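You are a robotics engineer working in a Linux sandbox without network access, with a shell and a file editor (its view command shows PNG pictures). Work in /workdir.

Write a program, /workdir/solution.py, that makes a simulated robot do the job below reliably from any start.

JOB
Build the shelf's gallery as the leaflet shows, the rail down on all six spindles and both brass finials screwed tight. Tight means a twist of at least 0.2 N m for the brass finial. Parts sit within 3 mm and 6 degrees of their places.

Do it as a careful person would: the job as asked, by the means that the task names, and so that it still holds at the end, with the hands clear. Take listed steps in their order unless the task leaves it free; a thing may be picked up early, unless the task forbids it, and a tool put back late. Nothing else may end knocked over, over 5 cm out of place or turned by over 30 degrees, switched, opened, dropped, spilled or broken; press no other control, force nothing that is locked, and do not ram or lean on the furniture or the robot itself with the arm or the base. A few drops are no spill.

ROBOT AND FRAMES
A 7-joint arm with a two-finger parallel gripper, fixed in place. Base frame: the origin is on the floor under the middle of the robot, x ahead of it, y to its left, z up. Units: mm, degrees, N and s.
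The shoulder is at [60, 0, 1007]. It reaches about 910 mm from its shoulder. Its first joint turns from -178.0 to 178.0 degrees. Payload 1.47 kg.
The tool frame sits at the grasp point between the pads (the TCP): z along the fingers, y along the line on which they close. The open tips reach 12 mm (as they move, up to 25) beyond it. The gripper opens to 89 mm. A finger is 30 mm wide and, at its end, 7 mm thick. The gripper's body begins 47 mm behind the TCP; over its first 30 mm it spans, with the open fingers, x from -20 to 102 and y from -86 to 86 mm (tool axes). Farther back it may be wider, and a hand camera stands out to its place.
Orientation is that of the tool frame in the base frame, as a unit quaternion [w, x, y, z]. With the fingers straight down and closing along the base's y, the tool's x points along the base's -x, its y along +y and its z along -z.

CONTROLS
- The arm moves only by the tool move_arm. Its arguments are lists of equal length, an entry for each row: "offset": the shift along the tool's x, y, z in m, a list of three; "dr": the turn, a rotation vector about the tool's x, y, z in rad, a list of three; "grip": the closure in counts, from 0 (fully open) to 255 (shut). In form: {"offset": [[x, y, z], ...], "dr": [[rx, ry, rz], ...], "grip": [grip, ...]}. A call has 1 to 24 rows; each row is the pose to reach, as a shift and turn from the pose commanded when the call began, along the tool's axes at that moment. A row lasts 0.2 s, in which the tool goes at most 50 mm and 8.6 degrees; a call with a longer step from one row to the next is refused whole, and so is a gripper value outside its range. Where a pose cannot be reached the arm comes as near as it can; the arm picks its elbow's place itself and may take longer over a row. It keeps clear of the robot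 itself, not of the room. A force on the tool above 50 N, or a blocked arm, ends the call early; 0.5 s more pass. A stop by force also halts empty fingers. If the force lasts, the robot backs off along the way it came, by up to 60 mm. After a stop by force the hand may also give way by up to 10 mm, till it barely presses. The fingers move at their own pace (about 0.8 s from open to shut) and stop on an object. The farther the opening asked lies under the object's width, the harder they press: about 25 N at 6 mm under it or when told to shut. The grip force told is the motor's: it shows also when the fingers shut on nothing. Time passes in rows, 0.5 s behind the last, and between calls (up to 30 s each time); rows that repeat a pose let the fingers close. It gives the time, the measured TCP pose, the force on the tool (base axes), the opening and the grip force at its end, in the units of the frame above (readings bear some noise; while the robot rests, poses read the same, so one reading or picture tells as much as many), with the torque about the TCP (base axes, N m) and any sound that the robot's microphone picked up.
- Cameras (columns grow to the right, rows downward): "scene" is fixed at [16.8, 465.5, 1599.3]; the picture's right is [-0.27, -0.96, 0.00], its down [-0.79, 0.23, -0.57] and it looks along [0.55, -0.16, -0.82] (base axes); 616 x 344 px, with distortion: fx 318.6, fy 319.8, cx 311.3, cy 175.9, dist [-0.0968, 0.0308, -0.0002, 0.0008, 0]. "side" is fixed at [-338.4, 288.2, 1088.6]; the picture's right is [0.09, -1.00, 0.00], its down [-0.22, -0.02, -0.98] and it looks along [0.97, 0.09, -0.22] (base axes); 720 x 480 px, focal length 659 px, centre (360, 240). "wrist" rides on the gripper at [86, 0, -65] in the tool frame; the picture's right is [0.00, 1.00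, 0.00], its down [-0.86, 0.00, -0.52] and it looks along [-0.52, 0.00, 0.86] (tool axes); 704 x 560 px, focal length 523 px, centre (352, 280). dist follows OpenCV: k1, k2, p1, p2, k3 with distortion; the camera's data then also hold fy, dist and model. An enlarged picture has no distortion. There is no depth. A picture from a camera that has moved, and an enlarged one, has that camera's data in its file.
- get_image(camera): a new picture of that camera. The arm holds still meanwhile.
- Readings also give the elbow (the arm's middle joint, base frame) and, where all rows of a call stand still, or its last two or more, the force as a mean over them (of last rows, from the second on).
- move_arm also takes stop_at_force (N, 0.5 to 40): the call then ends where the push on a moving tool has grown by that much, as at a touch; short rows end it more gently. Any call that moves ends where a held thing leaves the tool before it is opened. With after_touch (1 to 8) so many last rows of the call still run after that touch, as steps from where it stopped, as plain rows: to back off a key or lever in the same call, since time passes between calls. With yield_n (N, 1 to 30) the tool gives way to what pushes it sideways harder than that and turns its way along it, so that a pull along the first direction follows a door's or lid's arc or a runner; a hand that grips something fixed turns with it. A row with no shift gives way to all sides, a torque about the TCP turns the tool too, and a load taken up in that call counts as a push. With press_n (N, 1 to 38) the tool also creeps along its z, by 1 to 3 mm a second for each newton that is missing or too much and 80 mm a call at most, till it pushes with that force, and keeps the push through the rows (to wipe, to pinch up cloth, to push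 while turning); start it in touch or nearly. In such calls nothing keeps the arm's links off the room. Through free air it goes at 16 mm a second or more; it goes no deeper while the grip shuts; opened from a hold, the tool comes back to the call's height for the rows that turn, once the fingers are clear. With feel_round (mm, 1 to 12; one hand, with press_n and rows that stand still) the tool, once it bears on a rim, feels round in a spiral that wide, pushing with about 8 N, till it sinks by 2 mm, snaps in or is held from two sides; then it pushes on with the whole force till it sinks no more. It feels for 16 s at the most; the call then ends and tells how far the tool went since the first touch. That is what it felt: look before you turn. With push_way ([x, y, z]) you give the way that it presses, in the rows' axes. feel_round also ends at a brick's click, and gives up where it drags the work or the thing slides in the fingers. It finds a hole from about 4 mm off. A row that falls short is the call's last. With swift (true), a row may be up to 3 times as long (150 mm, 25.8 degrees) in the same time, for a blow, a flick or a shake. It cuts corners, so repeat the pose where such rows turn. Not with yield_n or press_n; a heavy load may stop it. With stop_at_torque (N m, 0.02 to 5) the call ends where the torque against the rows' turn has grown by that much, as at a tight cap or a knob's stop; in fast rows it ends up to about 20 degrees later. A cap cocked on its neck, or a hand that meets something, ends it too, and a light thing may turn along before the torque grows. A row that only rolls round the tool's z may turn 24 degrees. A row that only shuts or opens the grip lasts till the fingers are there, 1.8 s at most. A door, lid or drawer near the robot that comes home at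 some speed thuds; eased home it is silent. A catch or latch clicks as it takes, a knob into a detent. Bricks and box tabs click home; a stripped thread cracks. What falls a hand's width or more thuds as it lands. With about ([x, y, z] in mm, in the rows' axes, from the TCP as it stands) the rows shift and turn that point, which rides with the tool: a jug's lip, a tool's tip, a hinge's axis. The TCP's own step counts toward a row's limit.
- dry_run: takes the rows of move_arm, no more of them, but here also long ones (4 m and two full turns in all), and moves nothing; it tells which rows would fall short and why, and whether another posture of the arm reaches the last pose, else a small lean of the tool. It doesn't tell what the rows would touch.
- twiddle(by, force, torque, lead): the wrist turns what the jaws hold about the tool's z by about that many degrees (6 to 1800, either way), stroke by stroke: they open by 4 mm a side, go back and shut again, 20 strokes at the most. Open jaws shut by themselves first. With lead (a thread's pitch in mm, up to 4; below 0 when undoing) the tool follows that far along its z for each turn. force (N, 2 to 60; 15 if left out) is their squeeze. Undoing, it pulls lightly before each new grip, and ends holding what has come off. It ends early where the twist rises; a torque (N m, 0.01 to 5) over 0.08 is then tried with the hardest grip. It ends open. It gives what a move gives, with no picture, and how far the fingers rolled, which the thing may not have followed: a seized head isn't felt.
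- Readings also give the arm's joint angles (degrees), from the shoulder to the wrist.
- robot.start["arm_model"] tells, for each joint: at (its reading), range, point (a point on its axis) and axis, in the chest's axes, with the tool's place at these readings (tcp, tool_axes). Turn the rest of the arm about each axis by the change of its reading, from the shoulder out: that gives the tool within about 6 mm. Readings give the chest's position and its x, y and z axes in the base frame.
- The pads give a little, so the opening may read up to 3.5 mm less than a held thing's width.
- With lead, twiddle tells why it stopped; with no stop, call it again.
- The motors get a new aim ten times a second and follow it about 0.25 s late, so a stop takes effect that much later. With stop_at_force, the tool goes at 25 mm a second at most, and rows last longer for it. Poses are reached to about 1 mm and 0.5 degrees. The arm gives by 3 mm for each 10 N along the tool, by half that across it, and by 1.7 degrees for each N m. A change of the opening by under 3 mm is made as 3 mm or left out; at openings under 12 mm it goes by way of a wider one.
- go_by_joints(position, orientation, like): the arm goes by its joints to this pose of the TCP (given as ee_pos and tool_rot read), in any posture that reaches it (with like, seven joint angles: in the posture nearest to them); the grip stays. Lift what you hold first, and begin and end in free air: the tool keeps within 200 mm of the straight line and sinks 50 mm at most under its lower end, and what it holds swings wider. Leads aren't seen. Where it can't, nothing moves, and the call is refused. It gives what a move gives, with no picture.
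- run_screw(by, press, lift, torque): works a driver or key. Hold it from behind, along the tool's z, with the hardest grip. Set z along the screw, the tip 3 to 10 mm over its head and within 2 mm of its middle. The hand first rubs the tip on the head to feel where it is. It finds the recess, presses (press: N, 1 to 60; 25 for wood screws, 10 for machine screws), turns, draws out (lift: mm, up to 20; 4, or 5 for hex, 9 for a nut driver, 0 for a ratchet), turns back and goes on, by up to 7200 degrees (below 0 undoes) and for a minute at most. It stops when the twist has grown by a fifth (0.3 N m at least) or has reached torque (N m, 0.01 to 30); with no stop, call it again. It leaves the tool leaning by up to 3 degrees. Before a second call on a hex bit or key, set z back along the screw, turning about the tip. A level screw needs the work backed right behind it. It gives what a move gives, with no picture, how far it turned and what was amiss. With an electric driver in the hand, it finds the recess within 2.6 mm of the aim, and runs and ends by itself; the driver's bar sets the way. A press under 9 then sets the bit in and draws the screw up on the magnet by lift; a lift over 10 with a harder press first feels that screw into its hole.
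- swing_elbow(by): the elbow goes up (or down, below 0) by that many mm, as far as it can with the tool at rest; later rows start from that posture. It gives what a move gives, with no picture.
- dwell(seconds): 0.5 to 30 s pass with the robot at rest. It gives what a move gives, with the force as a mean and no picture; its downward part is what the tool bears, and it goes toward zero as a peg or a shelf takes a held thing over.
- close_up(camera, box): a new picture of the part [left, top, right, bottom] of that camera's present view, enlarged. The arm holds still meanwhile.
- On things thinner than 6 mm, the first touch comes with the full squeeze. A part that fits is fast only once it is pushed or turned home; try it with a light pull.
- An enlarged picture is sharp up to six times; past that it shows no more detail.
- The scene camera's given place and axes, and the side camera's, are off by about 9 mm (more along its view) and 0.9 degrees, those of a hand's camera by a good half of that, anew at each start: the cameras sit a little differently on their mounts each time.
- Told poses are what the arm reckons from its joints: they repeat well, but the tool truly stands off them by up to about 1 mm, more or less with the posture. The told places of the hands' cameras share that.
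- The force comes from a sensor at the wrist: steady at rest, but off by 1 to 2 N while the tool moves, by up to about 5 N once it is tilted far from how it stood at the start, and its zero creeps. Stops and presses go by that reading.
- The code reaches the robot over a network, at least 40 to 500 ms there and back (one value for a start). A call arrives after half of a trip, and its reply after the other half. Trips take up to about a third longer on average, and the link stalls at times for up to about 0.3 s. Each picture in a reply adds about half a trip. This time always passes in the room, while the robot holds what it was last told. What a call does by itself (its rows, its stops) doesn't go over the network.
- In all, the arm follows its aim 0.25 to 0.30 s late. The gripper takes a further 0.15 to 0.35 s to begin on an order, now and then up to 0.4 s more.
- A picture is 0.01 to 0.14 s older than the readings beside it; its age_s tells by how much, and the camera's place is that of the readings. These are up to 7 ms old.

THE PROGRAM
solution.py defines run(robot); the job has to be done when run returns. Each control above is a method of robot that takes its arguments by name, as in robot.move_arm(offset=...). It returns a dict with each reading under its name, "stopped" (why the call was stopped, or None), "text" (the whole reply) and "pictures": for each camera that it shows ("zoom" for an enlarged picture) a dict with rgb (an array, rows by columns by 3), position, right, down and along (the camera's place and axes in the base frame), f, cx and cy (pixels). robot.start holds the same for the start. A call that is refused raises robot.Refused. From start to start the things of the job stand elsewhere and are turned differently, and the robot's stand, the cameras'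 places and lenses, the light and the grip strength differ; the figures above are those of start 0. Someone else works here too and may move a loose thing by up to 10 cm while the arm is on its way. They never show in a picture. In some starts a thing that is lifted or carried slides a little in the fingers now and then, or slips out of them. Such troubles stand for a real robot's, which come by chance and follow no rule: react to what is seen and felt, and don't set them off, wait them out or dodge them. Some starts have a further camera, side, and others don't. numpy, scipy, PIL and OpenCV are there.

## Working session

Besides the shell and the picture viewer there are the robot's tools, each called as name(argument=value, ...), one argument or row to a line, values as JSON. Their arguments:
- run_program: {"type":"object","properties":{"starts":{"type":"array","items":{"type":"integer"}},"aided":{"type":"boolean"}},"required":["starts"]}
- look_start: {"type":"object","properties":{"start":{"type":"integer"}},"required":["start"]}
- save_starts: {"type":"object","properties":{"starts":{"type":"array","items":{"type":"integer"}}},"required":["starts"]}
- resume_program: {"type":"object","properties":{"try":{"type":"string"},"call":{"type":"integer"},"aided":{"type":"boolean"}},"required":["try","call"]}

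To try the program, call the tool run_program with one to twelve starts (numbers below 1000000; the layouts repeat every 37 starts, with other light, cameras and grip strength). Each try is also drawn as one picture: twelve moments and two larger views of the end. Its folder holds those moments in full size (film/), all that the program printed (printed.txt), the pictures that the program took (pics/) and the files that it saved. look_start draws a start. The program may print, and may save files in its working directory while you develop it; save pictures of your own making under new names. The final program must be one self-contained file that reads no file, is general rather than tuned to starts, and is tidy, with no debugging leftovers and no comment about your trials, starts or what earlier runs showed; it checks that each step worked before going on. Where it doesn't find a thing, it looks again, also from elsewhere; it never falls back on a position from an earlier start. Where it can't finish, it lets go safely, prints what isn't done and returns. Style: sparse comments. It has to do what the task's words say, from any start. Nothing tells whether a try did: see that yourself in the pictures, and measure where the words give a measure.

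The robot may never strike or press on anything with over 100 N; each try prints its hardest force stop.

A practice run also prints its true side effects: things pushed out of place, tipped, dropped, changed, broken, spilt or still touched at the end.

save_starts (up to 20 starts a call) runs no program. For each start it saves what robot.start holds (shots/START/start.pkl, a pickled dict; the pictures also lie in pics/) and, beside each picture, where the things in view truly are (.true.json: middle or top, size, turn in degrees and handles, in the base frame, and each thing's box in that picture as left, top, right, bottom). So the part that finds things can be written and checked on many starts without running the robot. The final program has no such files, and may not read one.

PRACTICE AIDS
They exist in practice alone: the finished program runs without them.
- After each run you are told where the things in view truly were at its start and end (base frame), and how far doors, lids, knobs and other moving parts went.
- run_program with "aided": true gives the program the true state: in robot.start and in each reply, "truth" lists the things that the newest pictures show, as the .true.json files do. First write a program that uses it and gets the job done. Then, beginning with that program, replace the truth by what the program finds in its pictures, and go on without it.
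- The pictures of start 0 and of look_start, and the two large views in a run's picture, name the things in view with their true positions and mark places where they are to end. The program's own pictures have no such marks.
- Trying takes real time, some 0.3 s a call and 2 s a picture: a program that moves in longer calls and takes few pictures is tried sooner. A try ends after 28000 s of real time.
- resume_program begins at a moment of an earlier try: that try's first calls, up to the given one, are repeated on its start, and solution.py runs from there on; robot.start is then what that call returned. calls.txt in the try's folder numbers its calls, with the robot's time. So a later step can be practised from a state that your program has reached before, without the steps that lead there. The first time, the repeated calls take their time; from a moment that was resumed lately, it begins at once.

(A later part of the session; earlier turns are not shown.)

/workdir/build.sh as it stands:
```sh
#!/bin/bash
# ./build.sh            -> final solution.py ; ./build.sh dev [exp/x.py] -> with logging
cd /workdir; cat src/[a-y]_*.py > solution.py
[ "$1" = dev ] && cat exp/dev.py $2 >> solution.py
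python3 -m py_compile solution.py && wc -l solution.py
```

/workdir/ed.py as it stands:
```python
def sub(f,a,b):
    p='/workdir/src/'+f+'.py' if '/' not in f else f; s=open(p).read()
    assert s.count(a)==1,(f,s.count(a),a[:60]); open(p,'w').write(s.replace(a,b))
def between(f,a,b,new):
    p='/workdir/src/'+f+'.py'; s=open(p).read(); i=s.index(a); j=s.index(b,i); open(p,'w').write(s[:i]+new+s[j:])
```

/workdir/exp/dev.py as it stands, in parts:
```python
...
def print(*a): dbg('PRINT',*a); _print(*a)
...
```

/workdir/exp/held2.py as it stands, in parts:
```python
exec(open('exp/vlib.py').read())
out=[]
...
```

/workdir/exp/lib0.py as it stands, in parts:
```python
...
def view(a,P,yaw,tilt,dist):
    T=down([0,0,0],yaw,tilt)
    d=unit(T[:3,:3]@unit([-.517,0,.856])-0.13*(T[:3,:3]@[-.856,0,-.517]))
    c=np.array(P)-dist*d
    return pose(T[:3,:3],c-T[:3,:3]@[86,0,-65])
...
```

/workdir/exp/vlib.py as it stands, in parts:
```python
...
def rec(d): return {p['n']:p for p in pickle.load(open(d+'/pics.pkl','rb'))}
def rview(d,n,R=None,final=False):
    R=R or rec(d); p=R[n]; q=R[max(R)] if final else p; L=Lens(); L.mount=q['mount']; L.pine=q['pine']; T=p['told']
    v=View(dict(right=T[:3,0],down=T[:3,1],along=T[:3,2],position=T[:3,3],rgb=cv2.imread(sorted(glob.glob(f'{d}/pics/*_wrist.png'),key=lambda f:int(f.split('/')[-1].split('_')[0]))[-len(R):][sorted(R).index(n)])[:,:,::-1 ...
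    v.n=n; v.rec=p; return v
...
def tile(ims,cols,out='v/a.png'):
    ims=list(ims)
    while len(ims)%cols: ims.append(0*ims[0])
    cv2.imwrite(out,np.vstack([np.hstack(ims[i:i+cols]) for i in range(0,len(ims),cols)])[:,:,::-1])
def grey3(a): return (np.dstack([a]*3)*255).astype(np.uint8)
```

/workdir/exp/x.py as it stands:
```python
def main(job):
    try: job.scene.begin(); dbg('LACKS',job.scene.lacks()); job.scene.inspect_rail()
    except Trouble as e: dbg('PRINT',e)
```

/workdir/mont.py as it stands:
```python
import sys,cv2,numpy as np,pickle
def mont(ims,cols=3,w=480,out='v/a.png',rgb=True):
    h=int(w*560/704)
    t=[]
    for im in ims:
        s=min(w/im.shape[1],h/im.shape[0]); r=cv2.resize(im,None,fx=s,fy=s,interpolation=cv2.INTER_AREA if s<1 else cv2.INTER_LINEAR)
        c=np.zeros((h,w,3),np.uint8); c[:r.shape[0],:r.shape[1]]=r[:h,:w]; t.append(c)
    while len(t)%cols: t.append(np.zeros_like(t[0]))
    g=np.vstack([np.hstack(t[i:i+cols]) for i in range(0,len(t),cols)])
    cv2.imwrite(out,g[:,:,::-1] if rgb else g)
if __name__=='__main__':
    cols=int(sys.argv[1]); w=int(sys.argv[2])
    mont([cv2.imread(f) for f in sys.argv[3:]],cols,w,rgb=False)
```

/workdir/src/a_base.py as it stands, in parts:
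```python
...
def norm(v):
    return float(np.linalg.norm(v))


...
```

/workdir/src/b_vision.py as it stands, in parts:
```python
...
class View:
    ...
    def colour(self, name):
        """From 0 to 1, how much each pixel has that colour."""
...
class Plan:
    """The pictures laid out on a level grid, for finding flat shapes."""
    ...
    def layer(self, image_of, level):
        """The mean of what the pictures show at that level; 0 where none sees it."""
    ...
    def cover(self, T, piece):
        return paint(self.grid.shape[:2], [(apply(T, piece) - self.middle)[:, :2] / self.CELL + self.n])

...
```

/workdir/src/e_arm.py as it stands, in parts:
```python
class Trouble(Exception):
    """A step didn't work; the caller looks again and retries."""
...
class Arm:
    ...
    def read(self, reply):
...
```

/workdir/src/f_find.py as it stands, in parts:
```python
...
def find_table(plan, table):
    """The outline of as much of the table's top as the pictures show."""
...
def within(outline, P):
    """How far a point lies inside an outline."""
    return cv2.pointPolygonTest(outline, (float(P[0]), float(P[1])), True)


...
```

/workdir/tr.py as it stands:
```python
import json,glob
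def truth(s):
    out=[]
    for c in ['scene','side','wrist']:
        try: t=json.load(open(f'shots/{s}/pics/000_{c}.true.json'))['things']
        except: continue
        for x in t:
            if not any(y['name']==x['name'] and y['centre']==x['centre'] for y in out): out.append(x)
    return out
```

View /workdir/v/a.png

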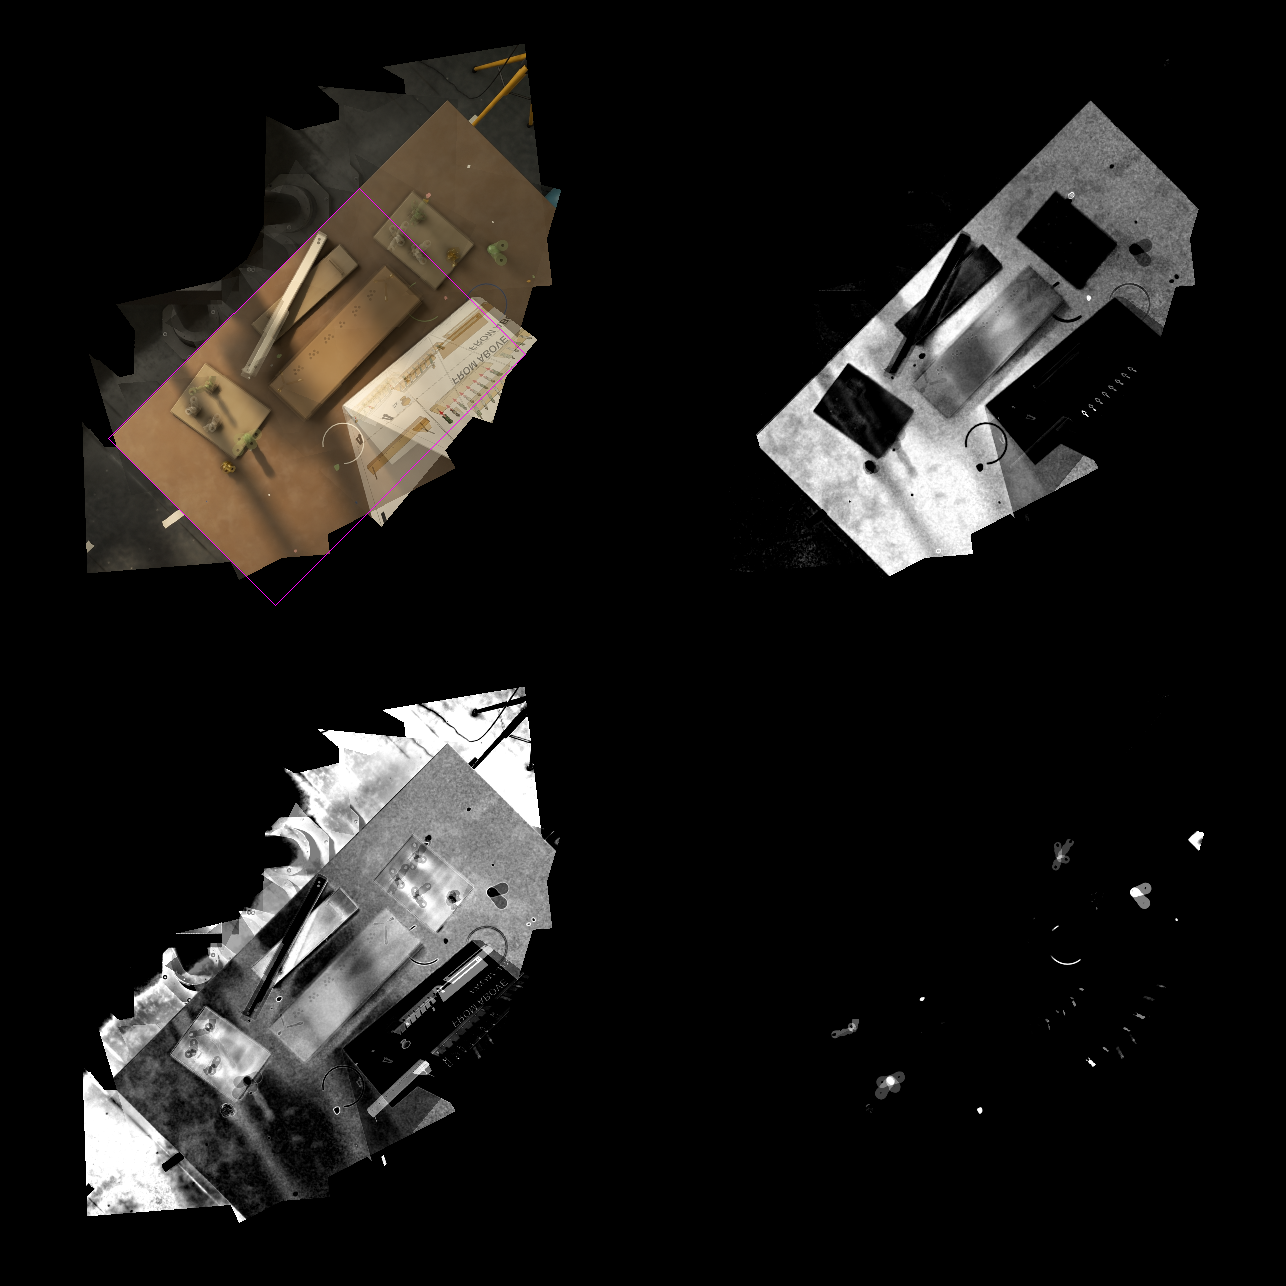

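```bash
cd /workdir && cat > exp/t1.py <<'E'
exec(open('exp/vlib.py').read())
ims=[]; P={}
for d in sorted(glob.glob('runs/029_*')+glob.glob('runs/03[34]_*')+glob.glob('runs/025_*')):
    R=rec(d); ns=sorted(R)
    k=[i for i,n in enumerate(ns) if R[n]['top'] is not None]
    k=k[0] if k else len(ns)
    if k<14: continue
    views=[rview(d,n,R,True) for n in ns[k-14:k-5]]
    plan=Plan(views,740)
    rgb=np.dstack([plan.layer(lambda v:v.rgb[...,c].astype(np.float32),740) for c in range(3)]).astype(np.uint8)
    br=plan.layer(lambda v:v.colour('brown'),740)
    top=find_table(plan,740); cv2.polylines(rgb,[((top-plan.middle[:2])/plan.CELL+plan.n).astype(np.int32)],True,(255,0,255),2)
    sides=np.linalg.norm(top-np.roll(top,1,0),axis=1)[:2]; print(d,np.sort(sides),R[ns[-1]]['shelf'][:2,3],top.mean(0))
    im=np.hstack([cv2.resize(a[40:-40,40:-40],(200,200),interpolation=cv2.INTER_AREA) for a in (rgb,grey3(br))]); cv2.putText(im,d.split('start')[1],(5,15),0,.5,(255,255,0)); ims.append(im)
tile(ims,5)
E
python3 exp/t1.py
```

```text
runs/025_start1 [ 556.85 1198.55] [491.2  365.29] [534.44 394.43]
runs/025_start12 [ 643.02 1205.77] [502.43 303.5 ] [561.61 355.49]
runs/025_start16 [ 677.05 1205.62] [418.96 348.98] [506.05 436.6 ]
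runs/025_start23 [ 558.61 1195.01] [457.8 377.7] [503.05 431.38]
runs/025_start24 [ 536.22 1213.61] [539.34 346.84] [593.1  385.59]
runs/025_start29 [ 616.95 1203.85] [445.74 291.9 ] [522.04 379.72]
runs/025_start30 [ 639.93 1198.55] [392.25 410.55] [460.05 461.9 ]
runs/025_start7 [ 643.47 1198.55] [477.93 354.27] [495.41 358.2 ]
runs/029_start39 [ 597.51 1198.55] [379.42 372.85] [445.58 445.05]
runs/029_start40 [ 687.66 1196.78] [427.27 224.88] [549.41 335.03]
runs/029_start41 [ 606.86 1196.54] [520.31 327.27] [588.12 376.54]
runs/029_start42 [588.67 816.71] [446.96 320.33] [379.82 507.85]
runs/029_start43 [ 627.56 1196.78] [416.34 355.6 ] [492.28 422.63]
runs/029_start45 [ 570.99 1198.55] [487.38 433.31] [540.06 471.23]
runs/029_start46 [ 682.36 1198.55] [430.96 214.84] [544.49 335.34]
runs/029_start47 [ 654.07 1207.38] [390.14 383.18] [465.1  468.68]
runs/029_start48 [ 593.98 1190.45] [689.76 550.05] [511.4  440.47]
runs/029_start50 [ 557.91 1203.  ] [388.58 395.46] [468.22 465.23]
runs/029_start51 [ 576.29 1202.08] [536.08 336.73] [576.07 366.23]
runs/029_start52 [ 625.79 1202.08] [477.71 277.15] [558.04 347.75]
runs/033_start107 [ 641.82 1197.59] [504.47 295.02] [565.56 354.1 ]
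runs/033_start114 [ 684.13 1193.24] [426.58 224.27] [545.39 333.29]
runs/033_start128 [ 532.05 1208.31] [509.23 444.52] [520.68 450.85]
runs/033_start130 [ 638.16 1210.92] [418.7  346.79] [473.89 408.77]
runs/033_start138 [ 602.45 1200.58] [433.35 300.22] [513.06 374.09]
runs/033_start145 [ 592.2  1196.78] [446.32 428.78] [478.   478.06]
runs/033_start148 [ 505.9  1206.73] [555.77 361.6 ] [585.46 372.88]
runs/033_start151 [ 687.66 1196.78] [425.75 225.46] [545.69 333.96]
runs/034_start128 [ 532.25 1208.23] [508.68 444.45] [522.12 452.49]
runs/034_start130 [ 620.25 1209.54] [420.59 343.94] [480.38 414.83]
runs/034_start138 [ 602.21 1200.09] [431.89 296.07] [512.62 374.12]
runs/034_start18 [ 553.31 1200.31] [524.61 364.93] [568.75 428.69]
runs/034_start20 [ 598.79 1219.14] [452.49 428.13] [470.49 480.01]
runs/034_start21 [ 603.44 1200.13] [463.43 336.06] [518.19 375.95]
runs/034_start22 [ 608.87 1195.05] [428.95 359.25] [484.24 415.44]
runs/034_start25 [ 671.7  1197.63] [378.02 316.11] [470.04 401.44]
runs/034_start26 [ 645.23 1195.01] [476.69 333.35] [531.43 388.96]
runs/034_start28 [ 583.36 1198.55] [420.27 398.25] [472.86 475.14]
runs/034_start42 [588.67 885.65] [443.22 319.77] [402.91 481.07]
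runs/034_start50 [ 576.03 1204.07] [388.15 395.3 ] [473.9  469.55]
```

View /workdir/v/a.png

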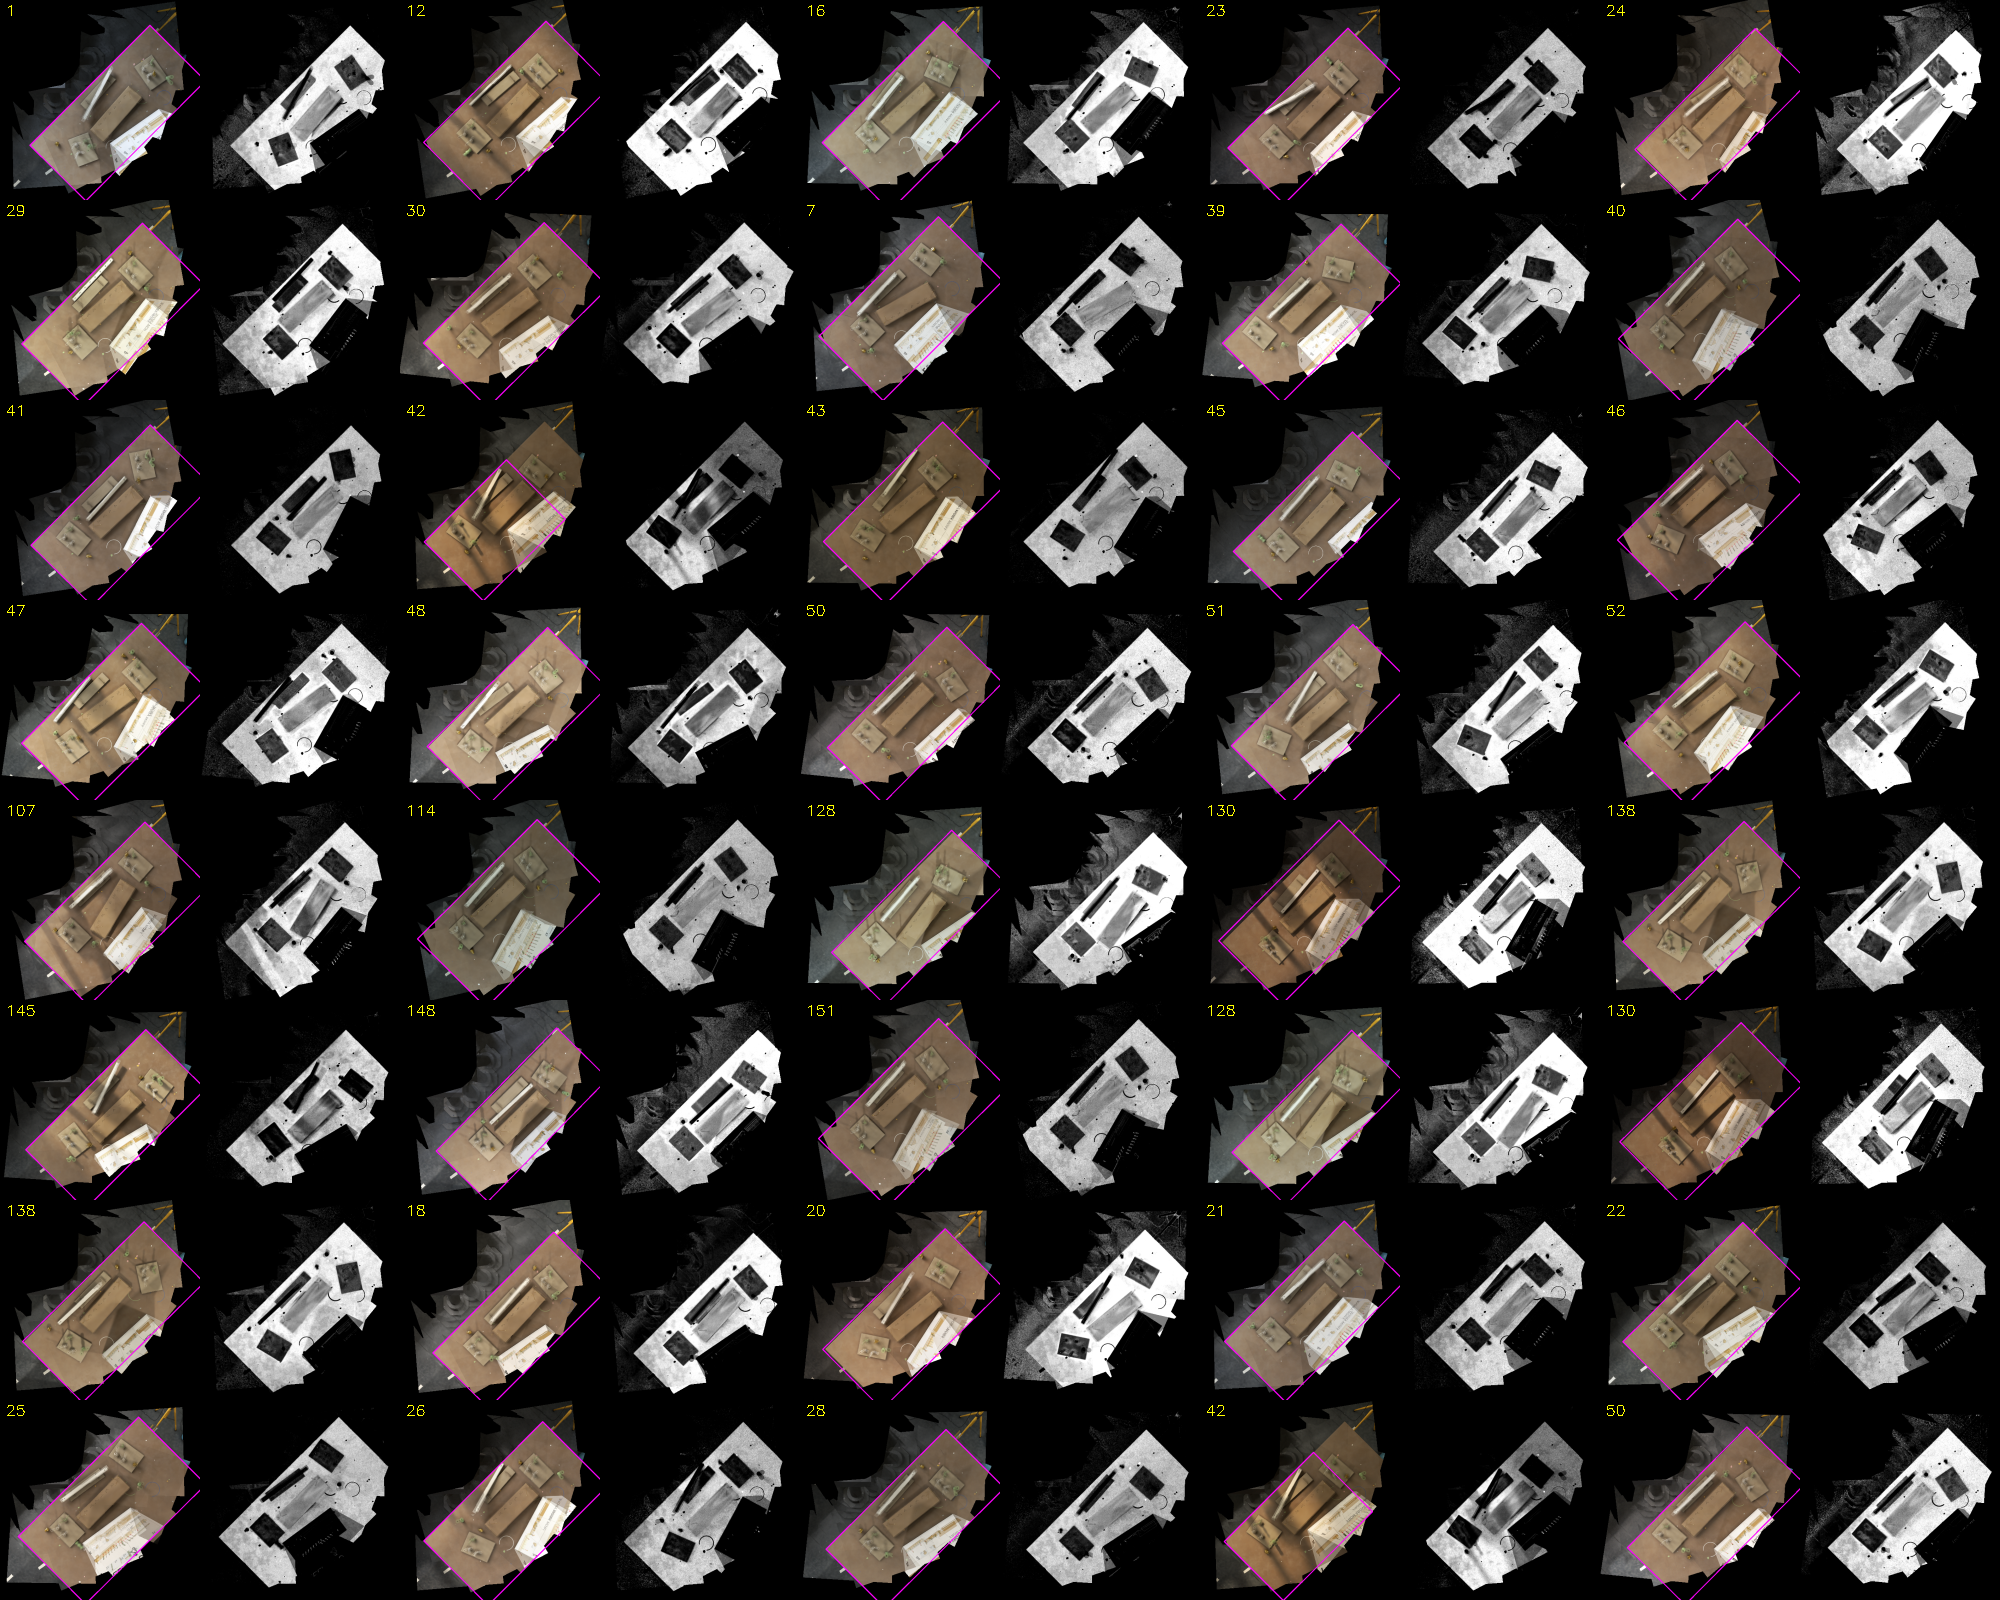

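```bash
cd /workdir && python3 - <<'E'
from ed import *
between('f_find','def find_table(','def within(','''def find_table(plan, table):
    """The outline of as much of the table's top as the pictures show: the rectangle with the clearest border."""
    brown = cv2.blur(plan.layer(lambda view: view.colour('brown'), table), (7, 7))
    kernel, options = np.ones((11, 11), np.uint8), []
    for level in (0.15, 0.25, 0.35, 0.45, 0.6, 0.75):
        mask = cv2.morphologyEx((brown > level).astype(np.uint8), cv2.MORPH_OPEN, kernel)
        _, labels, stats, _ = cv2.connectedComponentsWithStats(mask)
        large = (stats[:, 4] * plan.CELL ** 2 > 20000)[labels] & (mask > 0)
        if large.any():
            corners = cv2.boxPoints(cv2.minAreaRect(plan.grid[large][:, :2].astype(np.float32)))
            inside = plan.cover(np.eye(4), np.column_stack([corners, np.zeros(4)]))
            border = 2.0 * inside - cv2.erode(inside, kernel) - cv2.dilate(inside, kernel)
            options.append((np.sum(border * brown), corners))
    if not options:
        raise Trouble('the table does not show')
    return max(options, key=lambda o: o[0])[1]


''')
E
sed -i 's/print(d,np.sort(sides).*$/print(d[5:],np.sort(sides).round(),end="; ")/' exp/t1.py; python3 exp/t1.py; cat exp/stock.py | head -50
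```

```text
025_start1 [ 547. 1195.]; 025_start12 [ 625. 1199.]; 025_start16 [ 620. 1200.]; 025_start23 [ 562. 1200.]; 025_start24 [ 526. 1203.]; 025_start29 [ 598. 1197.]; 025_start30 [ 640. 1199.]; 025_start7 [ 636. 1196.]; 029_start39 [ 598. 1199.]; 029_start40 [ 672. 1197.]; 029_start41 [ 605. 1197.]; 029_start42 [ 656. 1200.]; 029_start43 [ 629. 1200.]; 029_start45 [ 567. 1199.]; 029_start46 [ 682. 1199.]; 029_start47 [ 608. 1202.]; 029_start48 [ 576. 1190.]; 029_start50 [ 553. 1198.]; 029_start51 [ 569. 1197.]; 029_start52 [ 618. 1199.]; 033_start107 [ 633. 1199.]; 033_start114 [ 661. 1193.]; 033_start128 [ 481. 1194.]; 033_start130 [ 584. 1196.]; 033_start138 [ 595. 1195.]; 033_start145 [ 587. 1197.]; 033_start148 [ 464. 1192.]; 033_start151 [ 659. 1193.]; 034_start128 [ 488. 1200.]; 034_start130 [ 573. 1193.]; 034_start138 [ 590. 1193.]; 034_start18 [ 550. 1195.]; 034_start20 [ 571. 1197.]; 034_start21 [ 603. 1200.]; 034_start22 [ 593. 1195.]; 034_start25 [ 672. 1198.]; 034_start26 [ 644. 1197.]; 034_start28 [ 583. 1199.]; 034_start42 [ 612. 1195.]; 034_start50 [ 555. 1200.]; # re-run the first survey offline on recorded runs and compare with the truth
exec(open('exp/vlib.py').read())
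def first(d):
    R=rec(d); ns=sorted(R); k=[i for i,n in enumerate(ns) if R[n]['top'] is not None][0]
    p=R[ns[k]]; tr={}
    for n in ns[:k]:
        for t in R[n]['truth'] or []: tr.setdefault((t['name'],round(t['centre'][0]/20),round(t['centre'][1]/20)),t)
    return R,ns[k-14:k-5],ns[k],list(tr.values())
def compare(parts,boards,top,tr):
    out=[]; used=set()
    for t in tr:
        c=np.array(t['centre'])
        if 'board' in t['name'] and 'pine' not in t['name']:
            e=min([norm((T[:3,3]-c)[:2]) for _,T in boards],default=999)
            if e>6: out.append('%s off %.0f'%(t['name'],e))
        elif any(k in t['name'] for k in ('spindle','post','finial')):
            m=[p for p in parts if norm(p.centre-c)<8 and p.kind.name.split()[-1] in t['name']]
            used|={id(p) for p in m}
            if not m: out.append('MISS %s %s'%(t['name'],c))
    return 'top %s '%np.linalg.norm(np.diff(top,axis=0),axis=1)[:2].round()+'; '.join(out+['EXTRA %s %s'%(p.kind.name,p.centre.round()) for p in parts if id(p) not in used])
if __name__=='__main__':
  for d in [x for a in sys.argv[2:] for x in sorted(glob.glob('runs/'+a))]:
    try: R,ns,n,tr=first(d)
    except IndexError: print(d,'no survey'); continue
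    sc=rscene(d,n)
    if sys.argv[1]!='rec':
        V=[rview(d,m,R,True) for m in ns]; sc.top=find_table(Plan(V,sc.space.table),sc.space.table)
        if sys.argv[1]=='all': sc.parts=[]
        else: sc.find_loose=lambda v:None
        sc.take_stock(V)
    print(d[5:],compare(sc.parts,sc.boards,sc.top,tr),flush=True)
```

```bash
cd /workdir && python3 exp/stock.py all '034_start42' '034_start128' '033_start148'; W=200 ./lg 034_start128 | sed -n 8,40p; W=200 ./lg 034_start18 | grep -n -B12 -A14 "has moved" | sed -n 1,34p
```

```text
034_start42 top [1195.  612.] 
034_start128 top [1200.  488.] EXTRA post [999.  76. 752.]; EXTRA white spindle [ 796. -122.  786.]
033_start148 top [1192.  465.] 
> seat_next
< inspect white spindle@[668.1 189.  787.5]/0 share 0.84 d [ 0.01 -0.02 -0.05] r [0.03 0.02 0.  ] [43, 45] 6s
< grasp (7.13 G(psi0 lean0 x0 z16 open29.9 w16))  
#46 2  p [638.9 283.6 875.9] F [-0.5 -0.6  0.3] w 29.6 
hover fit share 0.84 d [0.29 0.09 0.69] r [-0.12  0.43  0.  ] [50]
#51 1  p [667.8 188.8 858.8] F [-0.2  0.  -0.1] w 29.6 
#52 16 {'sf': 4.0} p [668.3 189.1 804.5] F [-0.1 -0.2  0.4] w 29.6 
#53 2  p [668.3 189.1 804.3] F [-0.1 -0.3  0.3] w 15.6 
#54 8  p [668.2 188.9 859.3] F [-0.3 -0.3 -0.2] w 15.6 
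route [66, 119, 119, 43] turn 23
#56 go_by_joints   p [668.3 188.8 913. ] F [-0.4 -0.3  0.3] w 0.0 the held thing left the tool; the commanded pose is now the measured one
! line_up the arm was stopped: the held thing left the tool; the commanded pose is now the measured one
! seat_next the arm was stopped: the held thing left the tool; the commanded pose is now the measured one
PRINT looking again: the arm was stopped: the held thing left the tool; the commanded pose is now the measured one
> put_away
#57 2  p [668.3 188.8 913. ] F [-0.4 -0.3  0.1] w 22.8 
> survey
< track_shelf True share 0.85 d [ 4.85 -0.2   0.05] r [ 0.    0.   -0.06] [59, 61, 63] 
< audit None seated [] railed False capped set() 
< fit_rail (T[389.3 321.8 763.7] z[ 0.02  0.02 -1.  ] 0.92)  13s
< take_stock None table 739.8 rail T[389.3 321.8 763.7] z[ 0.02  0.02 -1.  ] boards 3 leaflet True parts post@[998.7  75.8 751.7]/108 white spindle@[ 795.9 -121.9  786. ]/2 green spindle@[222.8 537.
> seat_next
< inspect green spindle@[698.8 126.1 787.4]/0 share 0.79 d [ 0.    0.   -0.04] r [0.03 0.03 0.  ] [77, 80] 16s
< grasp (7.55 G(psi0 lean0 x0 z16 open29.9 w16))  
#81 2  p [645.6 208.2 875.2] F [ 0.1 -0.9  0.2] w 30.0 
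hover fit share 0.76 d [-0.1  -0.03 -0.01] r [-0.15 -0.09  0.  ] [85]
#86 1  p [698.6 125.9 859.1] F [ 0.1 -0.5  0. ] w 30.0 
#87 17 {'sf': 4.0} p [698.4 125.8 803.9] F [-0.4 -0.5  0.9] w 30.0 
#88 2  p [698.4 125.8 803.9] F [-0.4 -0.3  0.9] w 15.6 
#89 8  p [698.3 125.7 858.6] F [-0.2 -0.3  0.4] w 15.6 
route [65, 119, 119, 44] turn 27
< measure_hold False share 0.89 d [ 0.94  0.13 -0.67] r 0.4 v93 
< track_shelf True share 0.98 d [5.15 0.35 0.06] r [0.   0.   0.06] [93] 
111-< track_shelf True share 1.00 d [4.9  0.25 0.1 ] r [0.   0.   0.03] [174] 
112-#175 1  p [509.8 384.3 834.9] F [-0.2  0.2 -0.9] w 16.0 
113-#176 10 {'sf': 3} p [509.8 384.3 812.2] F [-0.5 -0.2 -0.4] w 16.0 stopped in row 10: TOUCH
114-#177 10 {'press_n': 6, 'push_way': [0.002167608656677609, 0.003189809253999618, 0.9999925632621645], 'yield_n': 1} p [509.8 383.9 806.1] F [1.3 0.9 3.3] w 16.0 
115-#178 3 {'sf': 5} p [509.2 383.5 806.3] F [ 1.3  1.  -1.6] w 16.0 stopped in row 3: TOUCH
116-#179 2  p [508.4 382.8 806.2] F [-0.3  0.4 -0.9] w 23.2 
117-#180 5  p [508.8 383.2 881.5] F [-0.4  0.  -1.5] w 23.2 
118-standing white spindle 1.28 share 0.94 d [-0.44 -0.24  1.28] r [-0.56 -0.12 -0.  ] [181]
119-> seat_next
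120-< inspect post@[790.3 256.9 780.7]/0 share 0.64 d [0.04 0.04 0.24] r [-0.18 -0.2  -0.  ] [184, 188] 7s
121-< grasp (40.34 G(psi30 lean30 x-0 z16 open38 w24))  
122-#189 2  p [711.8 312.7 865.5] F [ 0.2  0.1 -0.8] w 38.4 
123:! seat_next the post has moved
124:PRINT looking again: the post has moved
125-> put_away
126-#194 13 {'sf': 8} p [782.2 255.3 904.7] F [-0.4  0.2 -0.9] w 38.4 
127-> survey
128-< track_shelf True share 0.75 d [ 4.9  -1.01 -0.19] r [0.   0.   0.05] [196, 198, 200] 
129-< audit None seated [1, 2, 3, 4, 5, 6] railed False capped set() 
130-< fit_rail (T[488.4 285.9 762.8] z[-0.02 -0.02 -1.  ] 0.88)  3s
131-< take_stock None table 739.7 rail T[488.4 285.9 762.8] z[-0.02 -0.02 -1.  ] boards 3 leaflet True parts post@[361.  682.6 777.2]/1 post@[790.3 256.9 780.7]/0 finial@[209.4 511.5 752. ]/77 finial@[6
132-> seat_next
133-< inspect post@[361.8 682.1 777.5]/0 share 0.84 d [ 0.01 -0.   -0.02] r [0.01 0.01 0.  ] [215, 218] 17s
134-< grasp (35.20 G(psi30 lean30 x-0 z16 open38 w24))  
135-hover fit share 0.93 d [-1.02 -0.37 -0.64] r [-0.25  0.27  0.  ] [221]
136-#222 1  p [356.3 675.2 846.4] F [-1.   0.  -0.8] w 38.4 
137-#223 17 {'sf': 4.0} p [356.4 675.1 790.9] F [-0.8  0.4 -0.7] w 38.4 
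138-#224 2  p [356.3 675.1 791.1] F [-0.6 -0.2 -1.1] w 21.1 
```

```bash
cd /workdir && W=200 ./lg 034_start18 | sed -n 150,175p; echo; W=200 ./lg 034_start50 | grep -n -B22 -A12 "PRINT looking" | cut -c1-180
```

```text
> seat_next
REFUSED go_by_joints it found no way there; nothing moved [ 40.28  52.34  -0.42  61.77 -59.26  69.98 106.  ] [715.94 319.   916.36] [  -1.2   50.8    0.6   64.6   60.2   67.1 -105.7]
< inspect post@[789.5 255.2 776.5]/0 share 0.81 d [ 0.01 -0.01 -0.05] r [-0.04  0.05 -0.  ] [238, 243] 8s
< grasp (39.96 G(psi30 lean30 x-0 z16 open38 w24))  
#244 2  p [715.9 318.5 867.8] F [-0.4  0.  -0.7] w 37.6 
hover fit share 0.79 d [ 1.03  0.3  -0.47] r [-0.51  0.16  0.  ] [248]
#249 1  p [782.7 253.2 846.3] F [-0.9 -0.1 -1.1] w 37.6 
#250 17 {'sf': 4.0} p [782.1 253.4 790.5] F [-0.9 -0.1 -0.9] w 37.6 
#251 2  p [782.2 253.4 790.6] F [-0.9 -0.1 -0.7] w 22.7 
#252 8  p [782.8 253.2 844.8] F [-0.6 -0.2 -1.3] w 22.7 
route [61, 61, 124, 124] turn 40
< measure_hold False share 0.91 d [-0.25 -0.37  0.35] r -0.1 v254 
< track_shelf True share 0.92 d [ 4.4  -0.83 -0.12] r [0.   0.   0.04] [254] 
#255 1  p [639.3 225.7 904.4] F [-1.2 -0.4 -1. ] w 22.7 
#256 10 {'sf': 3} p [640.  226.1 879.3] F [-0.9  0.2 -0.8] w 22.7 
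#257 21 {'sf': 5} p [640.3 226.4 803.8] F [-0.8  0.  -0.1] w 22.7 stopped in row 21: TOUCH
#258 2  p [639.4 226.3 803.9] F [-0.8 -0.2 -0.8] w 30.7 
#259 5  p [639.7 226.2 878.5] F [-0.7 -0.1 -0.6] w 30.7 
standing post 0.34 share 0.87 d [-0.92  0.11  0.34] r [-0.63  0.17  0.  ] [260]
> handle_rail
< track_shelf True share 0.85 d [ 5.4   0.16 -0.08] r [ 0.    0.   -0.04] [262, 264, 266] 
< audit None seated [0, 1, 2, 3, 4, 5, 6, 7] railed False capped set() 
< fit_rail (T[489.  285.6 762.9] z[ 0.  0. -1.] 0.87)  5s
< inspect_rail None T[489.  285.6 762.9] z[-0. -0.  1.] 14s
< rail_grasp (37.27 G(psi0 lean0 x0 z18 open28.0 w22))  
#277 2  p [538.1 154.2 923.2] F [-0.4 -0.1 -0.8] w 28.0 

272-#349 twiddle  {'by': 1080, 'force': 15, 'torque': 0.3, 'lead': 1} p [261.8 528.1 868.8] F [ 0.3 -0.4  0.2] w 37.6 the twist at the wrist rose to the torque asked for mean force
273-#350 4  p [261.2 528.3 924.3] F [ 0.1 -0.5 -0.2] w 37.6 
274-< track_shelf True share 0.56 d [ 3.43 -0.39  1.58] r [0.   0.   0.01] [352, 354] 
275-standing finial -3.45 share 0.64 d [-0.46  0.37 -3.45] r [-0.36  0.24 -0.  ] [352, 354]
276-> cap_next
277-< inspect finial@[679.4  80.8 754.4]/72 share 0.67 d [-0.16 -0.01 -0.01] r [ 0.3  -0.48 -0.  ] [356, 359] 6s
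278-< grasp (inf None)  
279-> restage finial@[679.4  80.8 754.4]/72 0
280-< grasp (66.73 G(psi-36 lean36 x-6 z18 open38.8 w25))  5s
281-#360 2  p [688.  -14.8 841.2] F [ 0.1 -0.6 -0.4] w 37.6 
282-hover fit share 0.88 d [-0.38 -0.73 -0.38] r [ 0.13  1.41 -0.  ] [364]
283-#365 1  p [676.5  76.9 827.4] F [ 0.3 -0.6 -0.2] w 37.6 
284-#366 16 {'sf': 4.0} p [676.7  76.  773. ] F [ 0.3 -0.6 -0.2] w 37.6 
285-#367 2  p [676.7  76.  773.1] F [ 0.4 -0.5  0. ] w 24.8 
286-#368 8  p [676.6  76.6 827.7] F [ 0.3 -0.5 -0.8] w 24.8 
287-> set_down list15 True
288-route [53, 53, 54, 29] turn 111
289-#369 go_by_joints   p [628.2 119.1 823.9] F [-0.3  0.3  0.2] w 0.0 the held thing left the tool; the commanded pose is now the measured one
290-! land the arm was stopped: the held thing left the tool; the commanded pose is now the measured one
291-! set_down the arm was stopped: the held thing left the tool; the commanded pose is now the measured one
292-! restage the arm was stopped: the held thing left the tool; the commanded pose is now the measured one
293-! cap_next the arm was stopped: the held thing left the tool; the commanded pose is now the measured one
294:PRINT looking again: the arm was stopped: the held thing left the tool; the commanded pose is now the measured one
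295-> put_away
296-#370 2  p [628.9 117.5 823.6] F [ 0.3 -0.5  0.2] w 32.0 
297-#371 13 {'sf': 8} p [629.1 117.2 878.5] F [ 0.3 -0.5  0.1] w 32.0 
298-> survey
299-< track_shelf True share 0.57 d [5.55 0.03 0.57] r [ 0.    0.   -0.35] [373, 375, 377] 
300-standing finial -2.78 share 0.74 d [-1.3  -0.66 -2.78] r [ 1.29 -0.97 -0.  ] [373, 375, 377]
301-< audit None seated [0, 1, 2, 3, 4, 5, 6, 7] railed True capped {0} 
302-< take_stock None table 741.3 rail None boards 3 leaflet True parts green spindle@[994.  146.3 757.7]/98 finial@[605.4  56.4 756.1]/73 25s
303-> cap_next
304-< inspect finial@[604.7  56.9 754.8]/74 share 0.81 d [-0.01  0.01  0.02] r [-0.05 -0.11 -0.  ] [391, 393] 15s
305-< grasp (inf None)  
306-> restage finial@[604.7  56.9 754.8]/74 0
```

```bash
cd /workdir && grep -h "standing finial" runs/025_*/log.txt runs/029_*/log.txt runs/034_*/log.txt | awk '{print $3, $5}' | sort -n | tr '\n' ';'; echo; grep -h twiddle runs/025_*/log.txt runs/029_*/log.txt runs/034_*/log.txt | sed 's/.* w [0-9.]* //' | cut -c1-260 | sed 's/[0-9.-]\+/N/g' | sort | uniq -c; ./build.sh dev
```

```text
-3.45 0.64;-3.36 0.86;-3.33 0.83;-2.94 0.55;-2.92 0.85;-2.87 0.83;-2.81 0.69;-2.78 0.74;-2.77 0.79;-2.76 0.76;-2.76 0.76;-2.75 0.83;-2.72 0.79;-2.70 0.87;-2.69 0.58;-2.67 0.84;-2.66 0.82;-2.60 0.67;-2.60 0.75;-2.56 0.85;-2.55 0.80;-2.47 0.80;-2.46 0.78;-2.46 0.82;-2.41 0.76;-2.39 0.82;-2.38 0.87;-2.35 0.78;-2.34 0.82;-2.30 0.88;-2.29 0.86;-2.28 0.78;-2.26 0.65;-2.25 0.79;-2.24 0.75;-2.23 0.76;-2.20 0.84;-2.20 0.88;-2.19 0.66;-2.19 0.88;-2.18 0.72;-2.18 0.81;-2.18 0.81;-2.15 0.81;-2.15 0.81;-2.09 0.77;-2.08 0.76;-2.06 0.82;-2.06 0.82;-2.06 0.85;-2.04 0.75;-1.94 0.73;-1.93 0.78;-1.86 0.78;-1.78 0.68;-1.74 0.85;-1.71 0.82;-1.70 0.87;-1.68 0.82;-1.67 0.84;-1.65 0.74;-1.53 0.82;-1.50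 0.77;None 0.35;None 0.49;None 0.75;None 0.75;None 0.79;
    119  mean force: [N, N, N] ft_torque: [N, N, N] fingers rolled: N strokes: N
      9 it turns too hard, or the strokes slip, at about N N m mean force: [N, N, N] ft_torque: [N, N, N] fingers rolled: N strokes: N stopped: it turns too hard, or the strokes slip, at about N N m
     50 the twist at the wrist rose to the torque asked for mean force: [N, N, N] ft_torque: [N, N, N] fingers rolled: N strokes: N stopped: the twist at the wrist rose to the torque asked for
2219 solution.py
```

```bash
cd /workdir && grep -o "at about [0-9.]* N m mean.*strokes: [0-9]*" runs/02[4-9]_*/log.txt runs/034_*/log.txt | cut -c1-200; grep "None 0.7" runs/025_*/log.txt runs/029_*/log.txt runs/034_*/log.txt | grep finial; grep -h -B0 "torque asked" runs/034_*/log.txt | grep -o "ft_torque.*strokes: [0-9]*" | head -30
```

```text
runs/024_start5/log.txt:at about 0.27 N m mean force: [-0.29, 0.55, -0.2] ft_torque: [-0.05, -0.02, 0.01] fingers rolled: 388.0 strokes: 7
runs/025_start16/log.txt:at about 0.26 N m mean force: [0.03, -0.06, -0.76] ft_torque: [0.01, 0.04, -0.01] fingers rolled: 209.0 strokes: 4
runs/025_start30/log.txt:at about 0.23 N m mean force: [0.06, 1.36, 0.88] ft_torque: [-0.15, 0.03, -0.03] fingers rolled: 208.0 strokes: 4
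runs/025_start30/log.txt:at about 0.26 N m mean force: [0.09, 1.19, 0.87] ft_torque: [-0.15, 0.01, -0.01] fingers rolled: 379.0 strokes: 7
runs/029_start50/log.txt:at about 0.28 N m mean force: [0.5, -0.32, 0.84] ft_torque: [-0.02, 0.06, 0.0] fingers rolled: 270.0 strokes: 4
runs/034_start21/log.txt:at about 0.28 N m mean force: [0.59, -0.85, -0.67] ft_torque: [0.12, 0.13, 0.01] fingers rolled: 260.0 strokes: 4
runs/034_start22/log.txt:at about 0.24 N m mean force: [0.06, 0.58, -0.36] ft_torque: [-0.08, 0.03, 0.01] fingers rolled: 363.0 strokes: 7
runs/034_start22/log.txt:at about 0.27 N m mean force: [0.27, 0.51, -0.36] ft_torque: [-0.09, 0.05, 0.0] fingers rolled: 229.0 strokes: 4
runs/034_start26/log.txt:at about 0.27 N m mean force: [-0.49, -0.26, -0.32] ft_torque: [0.05, -0.06, 0.0] fingers rolled: 218.0 strokes: 4
runs/034_start28/log.txt:at about 0.24 N m mean force: [-0.1, -0.14, -0.41] ft_torque: [0.05, -0.01, 0.02] fingers rolled: 440.0 strokes: 7
ft_torque: [-0.12, -0.02, -0.04] fingers rolled: 260.0 strokes: 4
ft_torque: [-0.03, 0.03, -0.04] fingers rolled: 208.0 strokes: 4
ft_torque: [0.16, -0.12, -0.01] fingers rolled: 207.0 strokes: 5
ft_torque: [0.09, -0.15, 0.0] fingers rolled: 218.0 strokes: 4
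ft_torque: [0.01, -0.03, 0.0] fingers rolled: 213.0 strokes: 4
ft_torque: [0.06, -0.05, 0.01] fingers rolled: 238.0 strokes: 4
ft_torque: [0.09, -0.07, -0.03] fingers rolled: 281.0 strokes: 4
ft_torque: [0.08, -0.18, -0.02] fingers rolled: 182.0 strokes: 5
ft_torque: [-0.01, 0.11, -0.01] fingers rolled: 208.0 strokes: 4
ft_torque: [0.01, 0.04, 0.0] fingers rolled: 219.0 strokes: 4
ft_torque: [0.05, 0.19, 0.01] fingers rolled: 173.0 strokes: 5
ft_torque: [-0.08, 0.02, 0.02] fingers rolled: 135.0 strokes: 5
ft_torque: [-0.05, 0.05, 0.01] fingers rolled: 208.0 strokes: 4
ft_torque: [0.07, -0.17, 0.0] fingers rolled: 215.0 strokes: 4
ft_torque: [0.03, -0.06, 0.01] fingers rolled: 225.0 strokes: 4
ft_torque: [0.03, 0.06, 0.0] fingers rolled: 362.0 strokes: 7
ft_torque: [-0.01, 0.03, 0.0] fingers rolled: 234.0 strokes: 4
```

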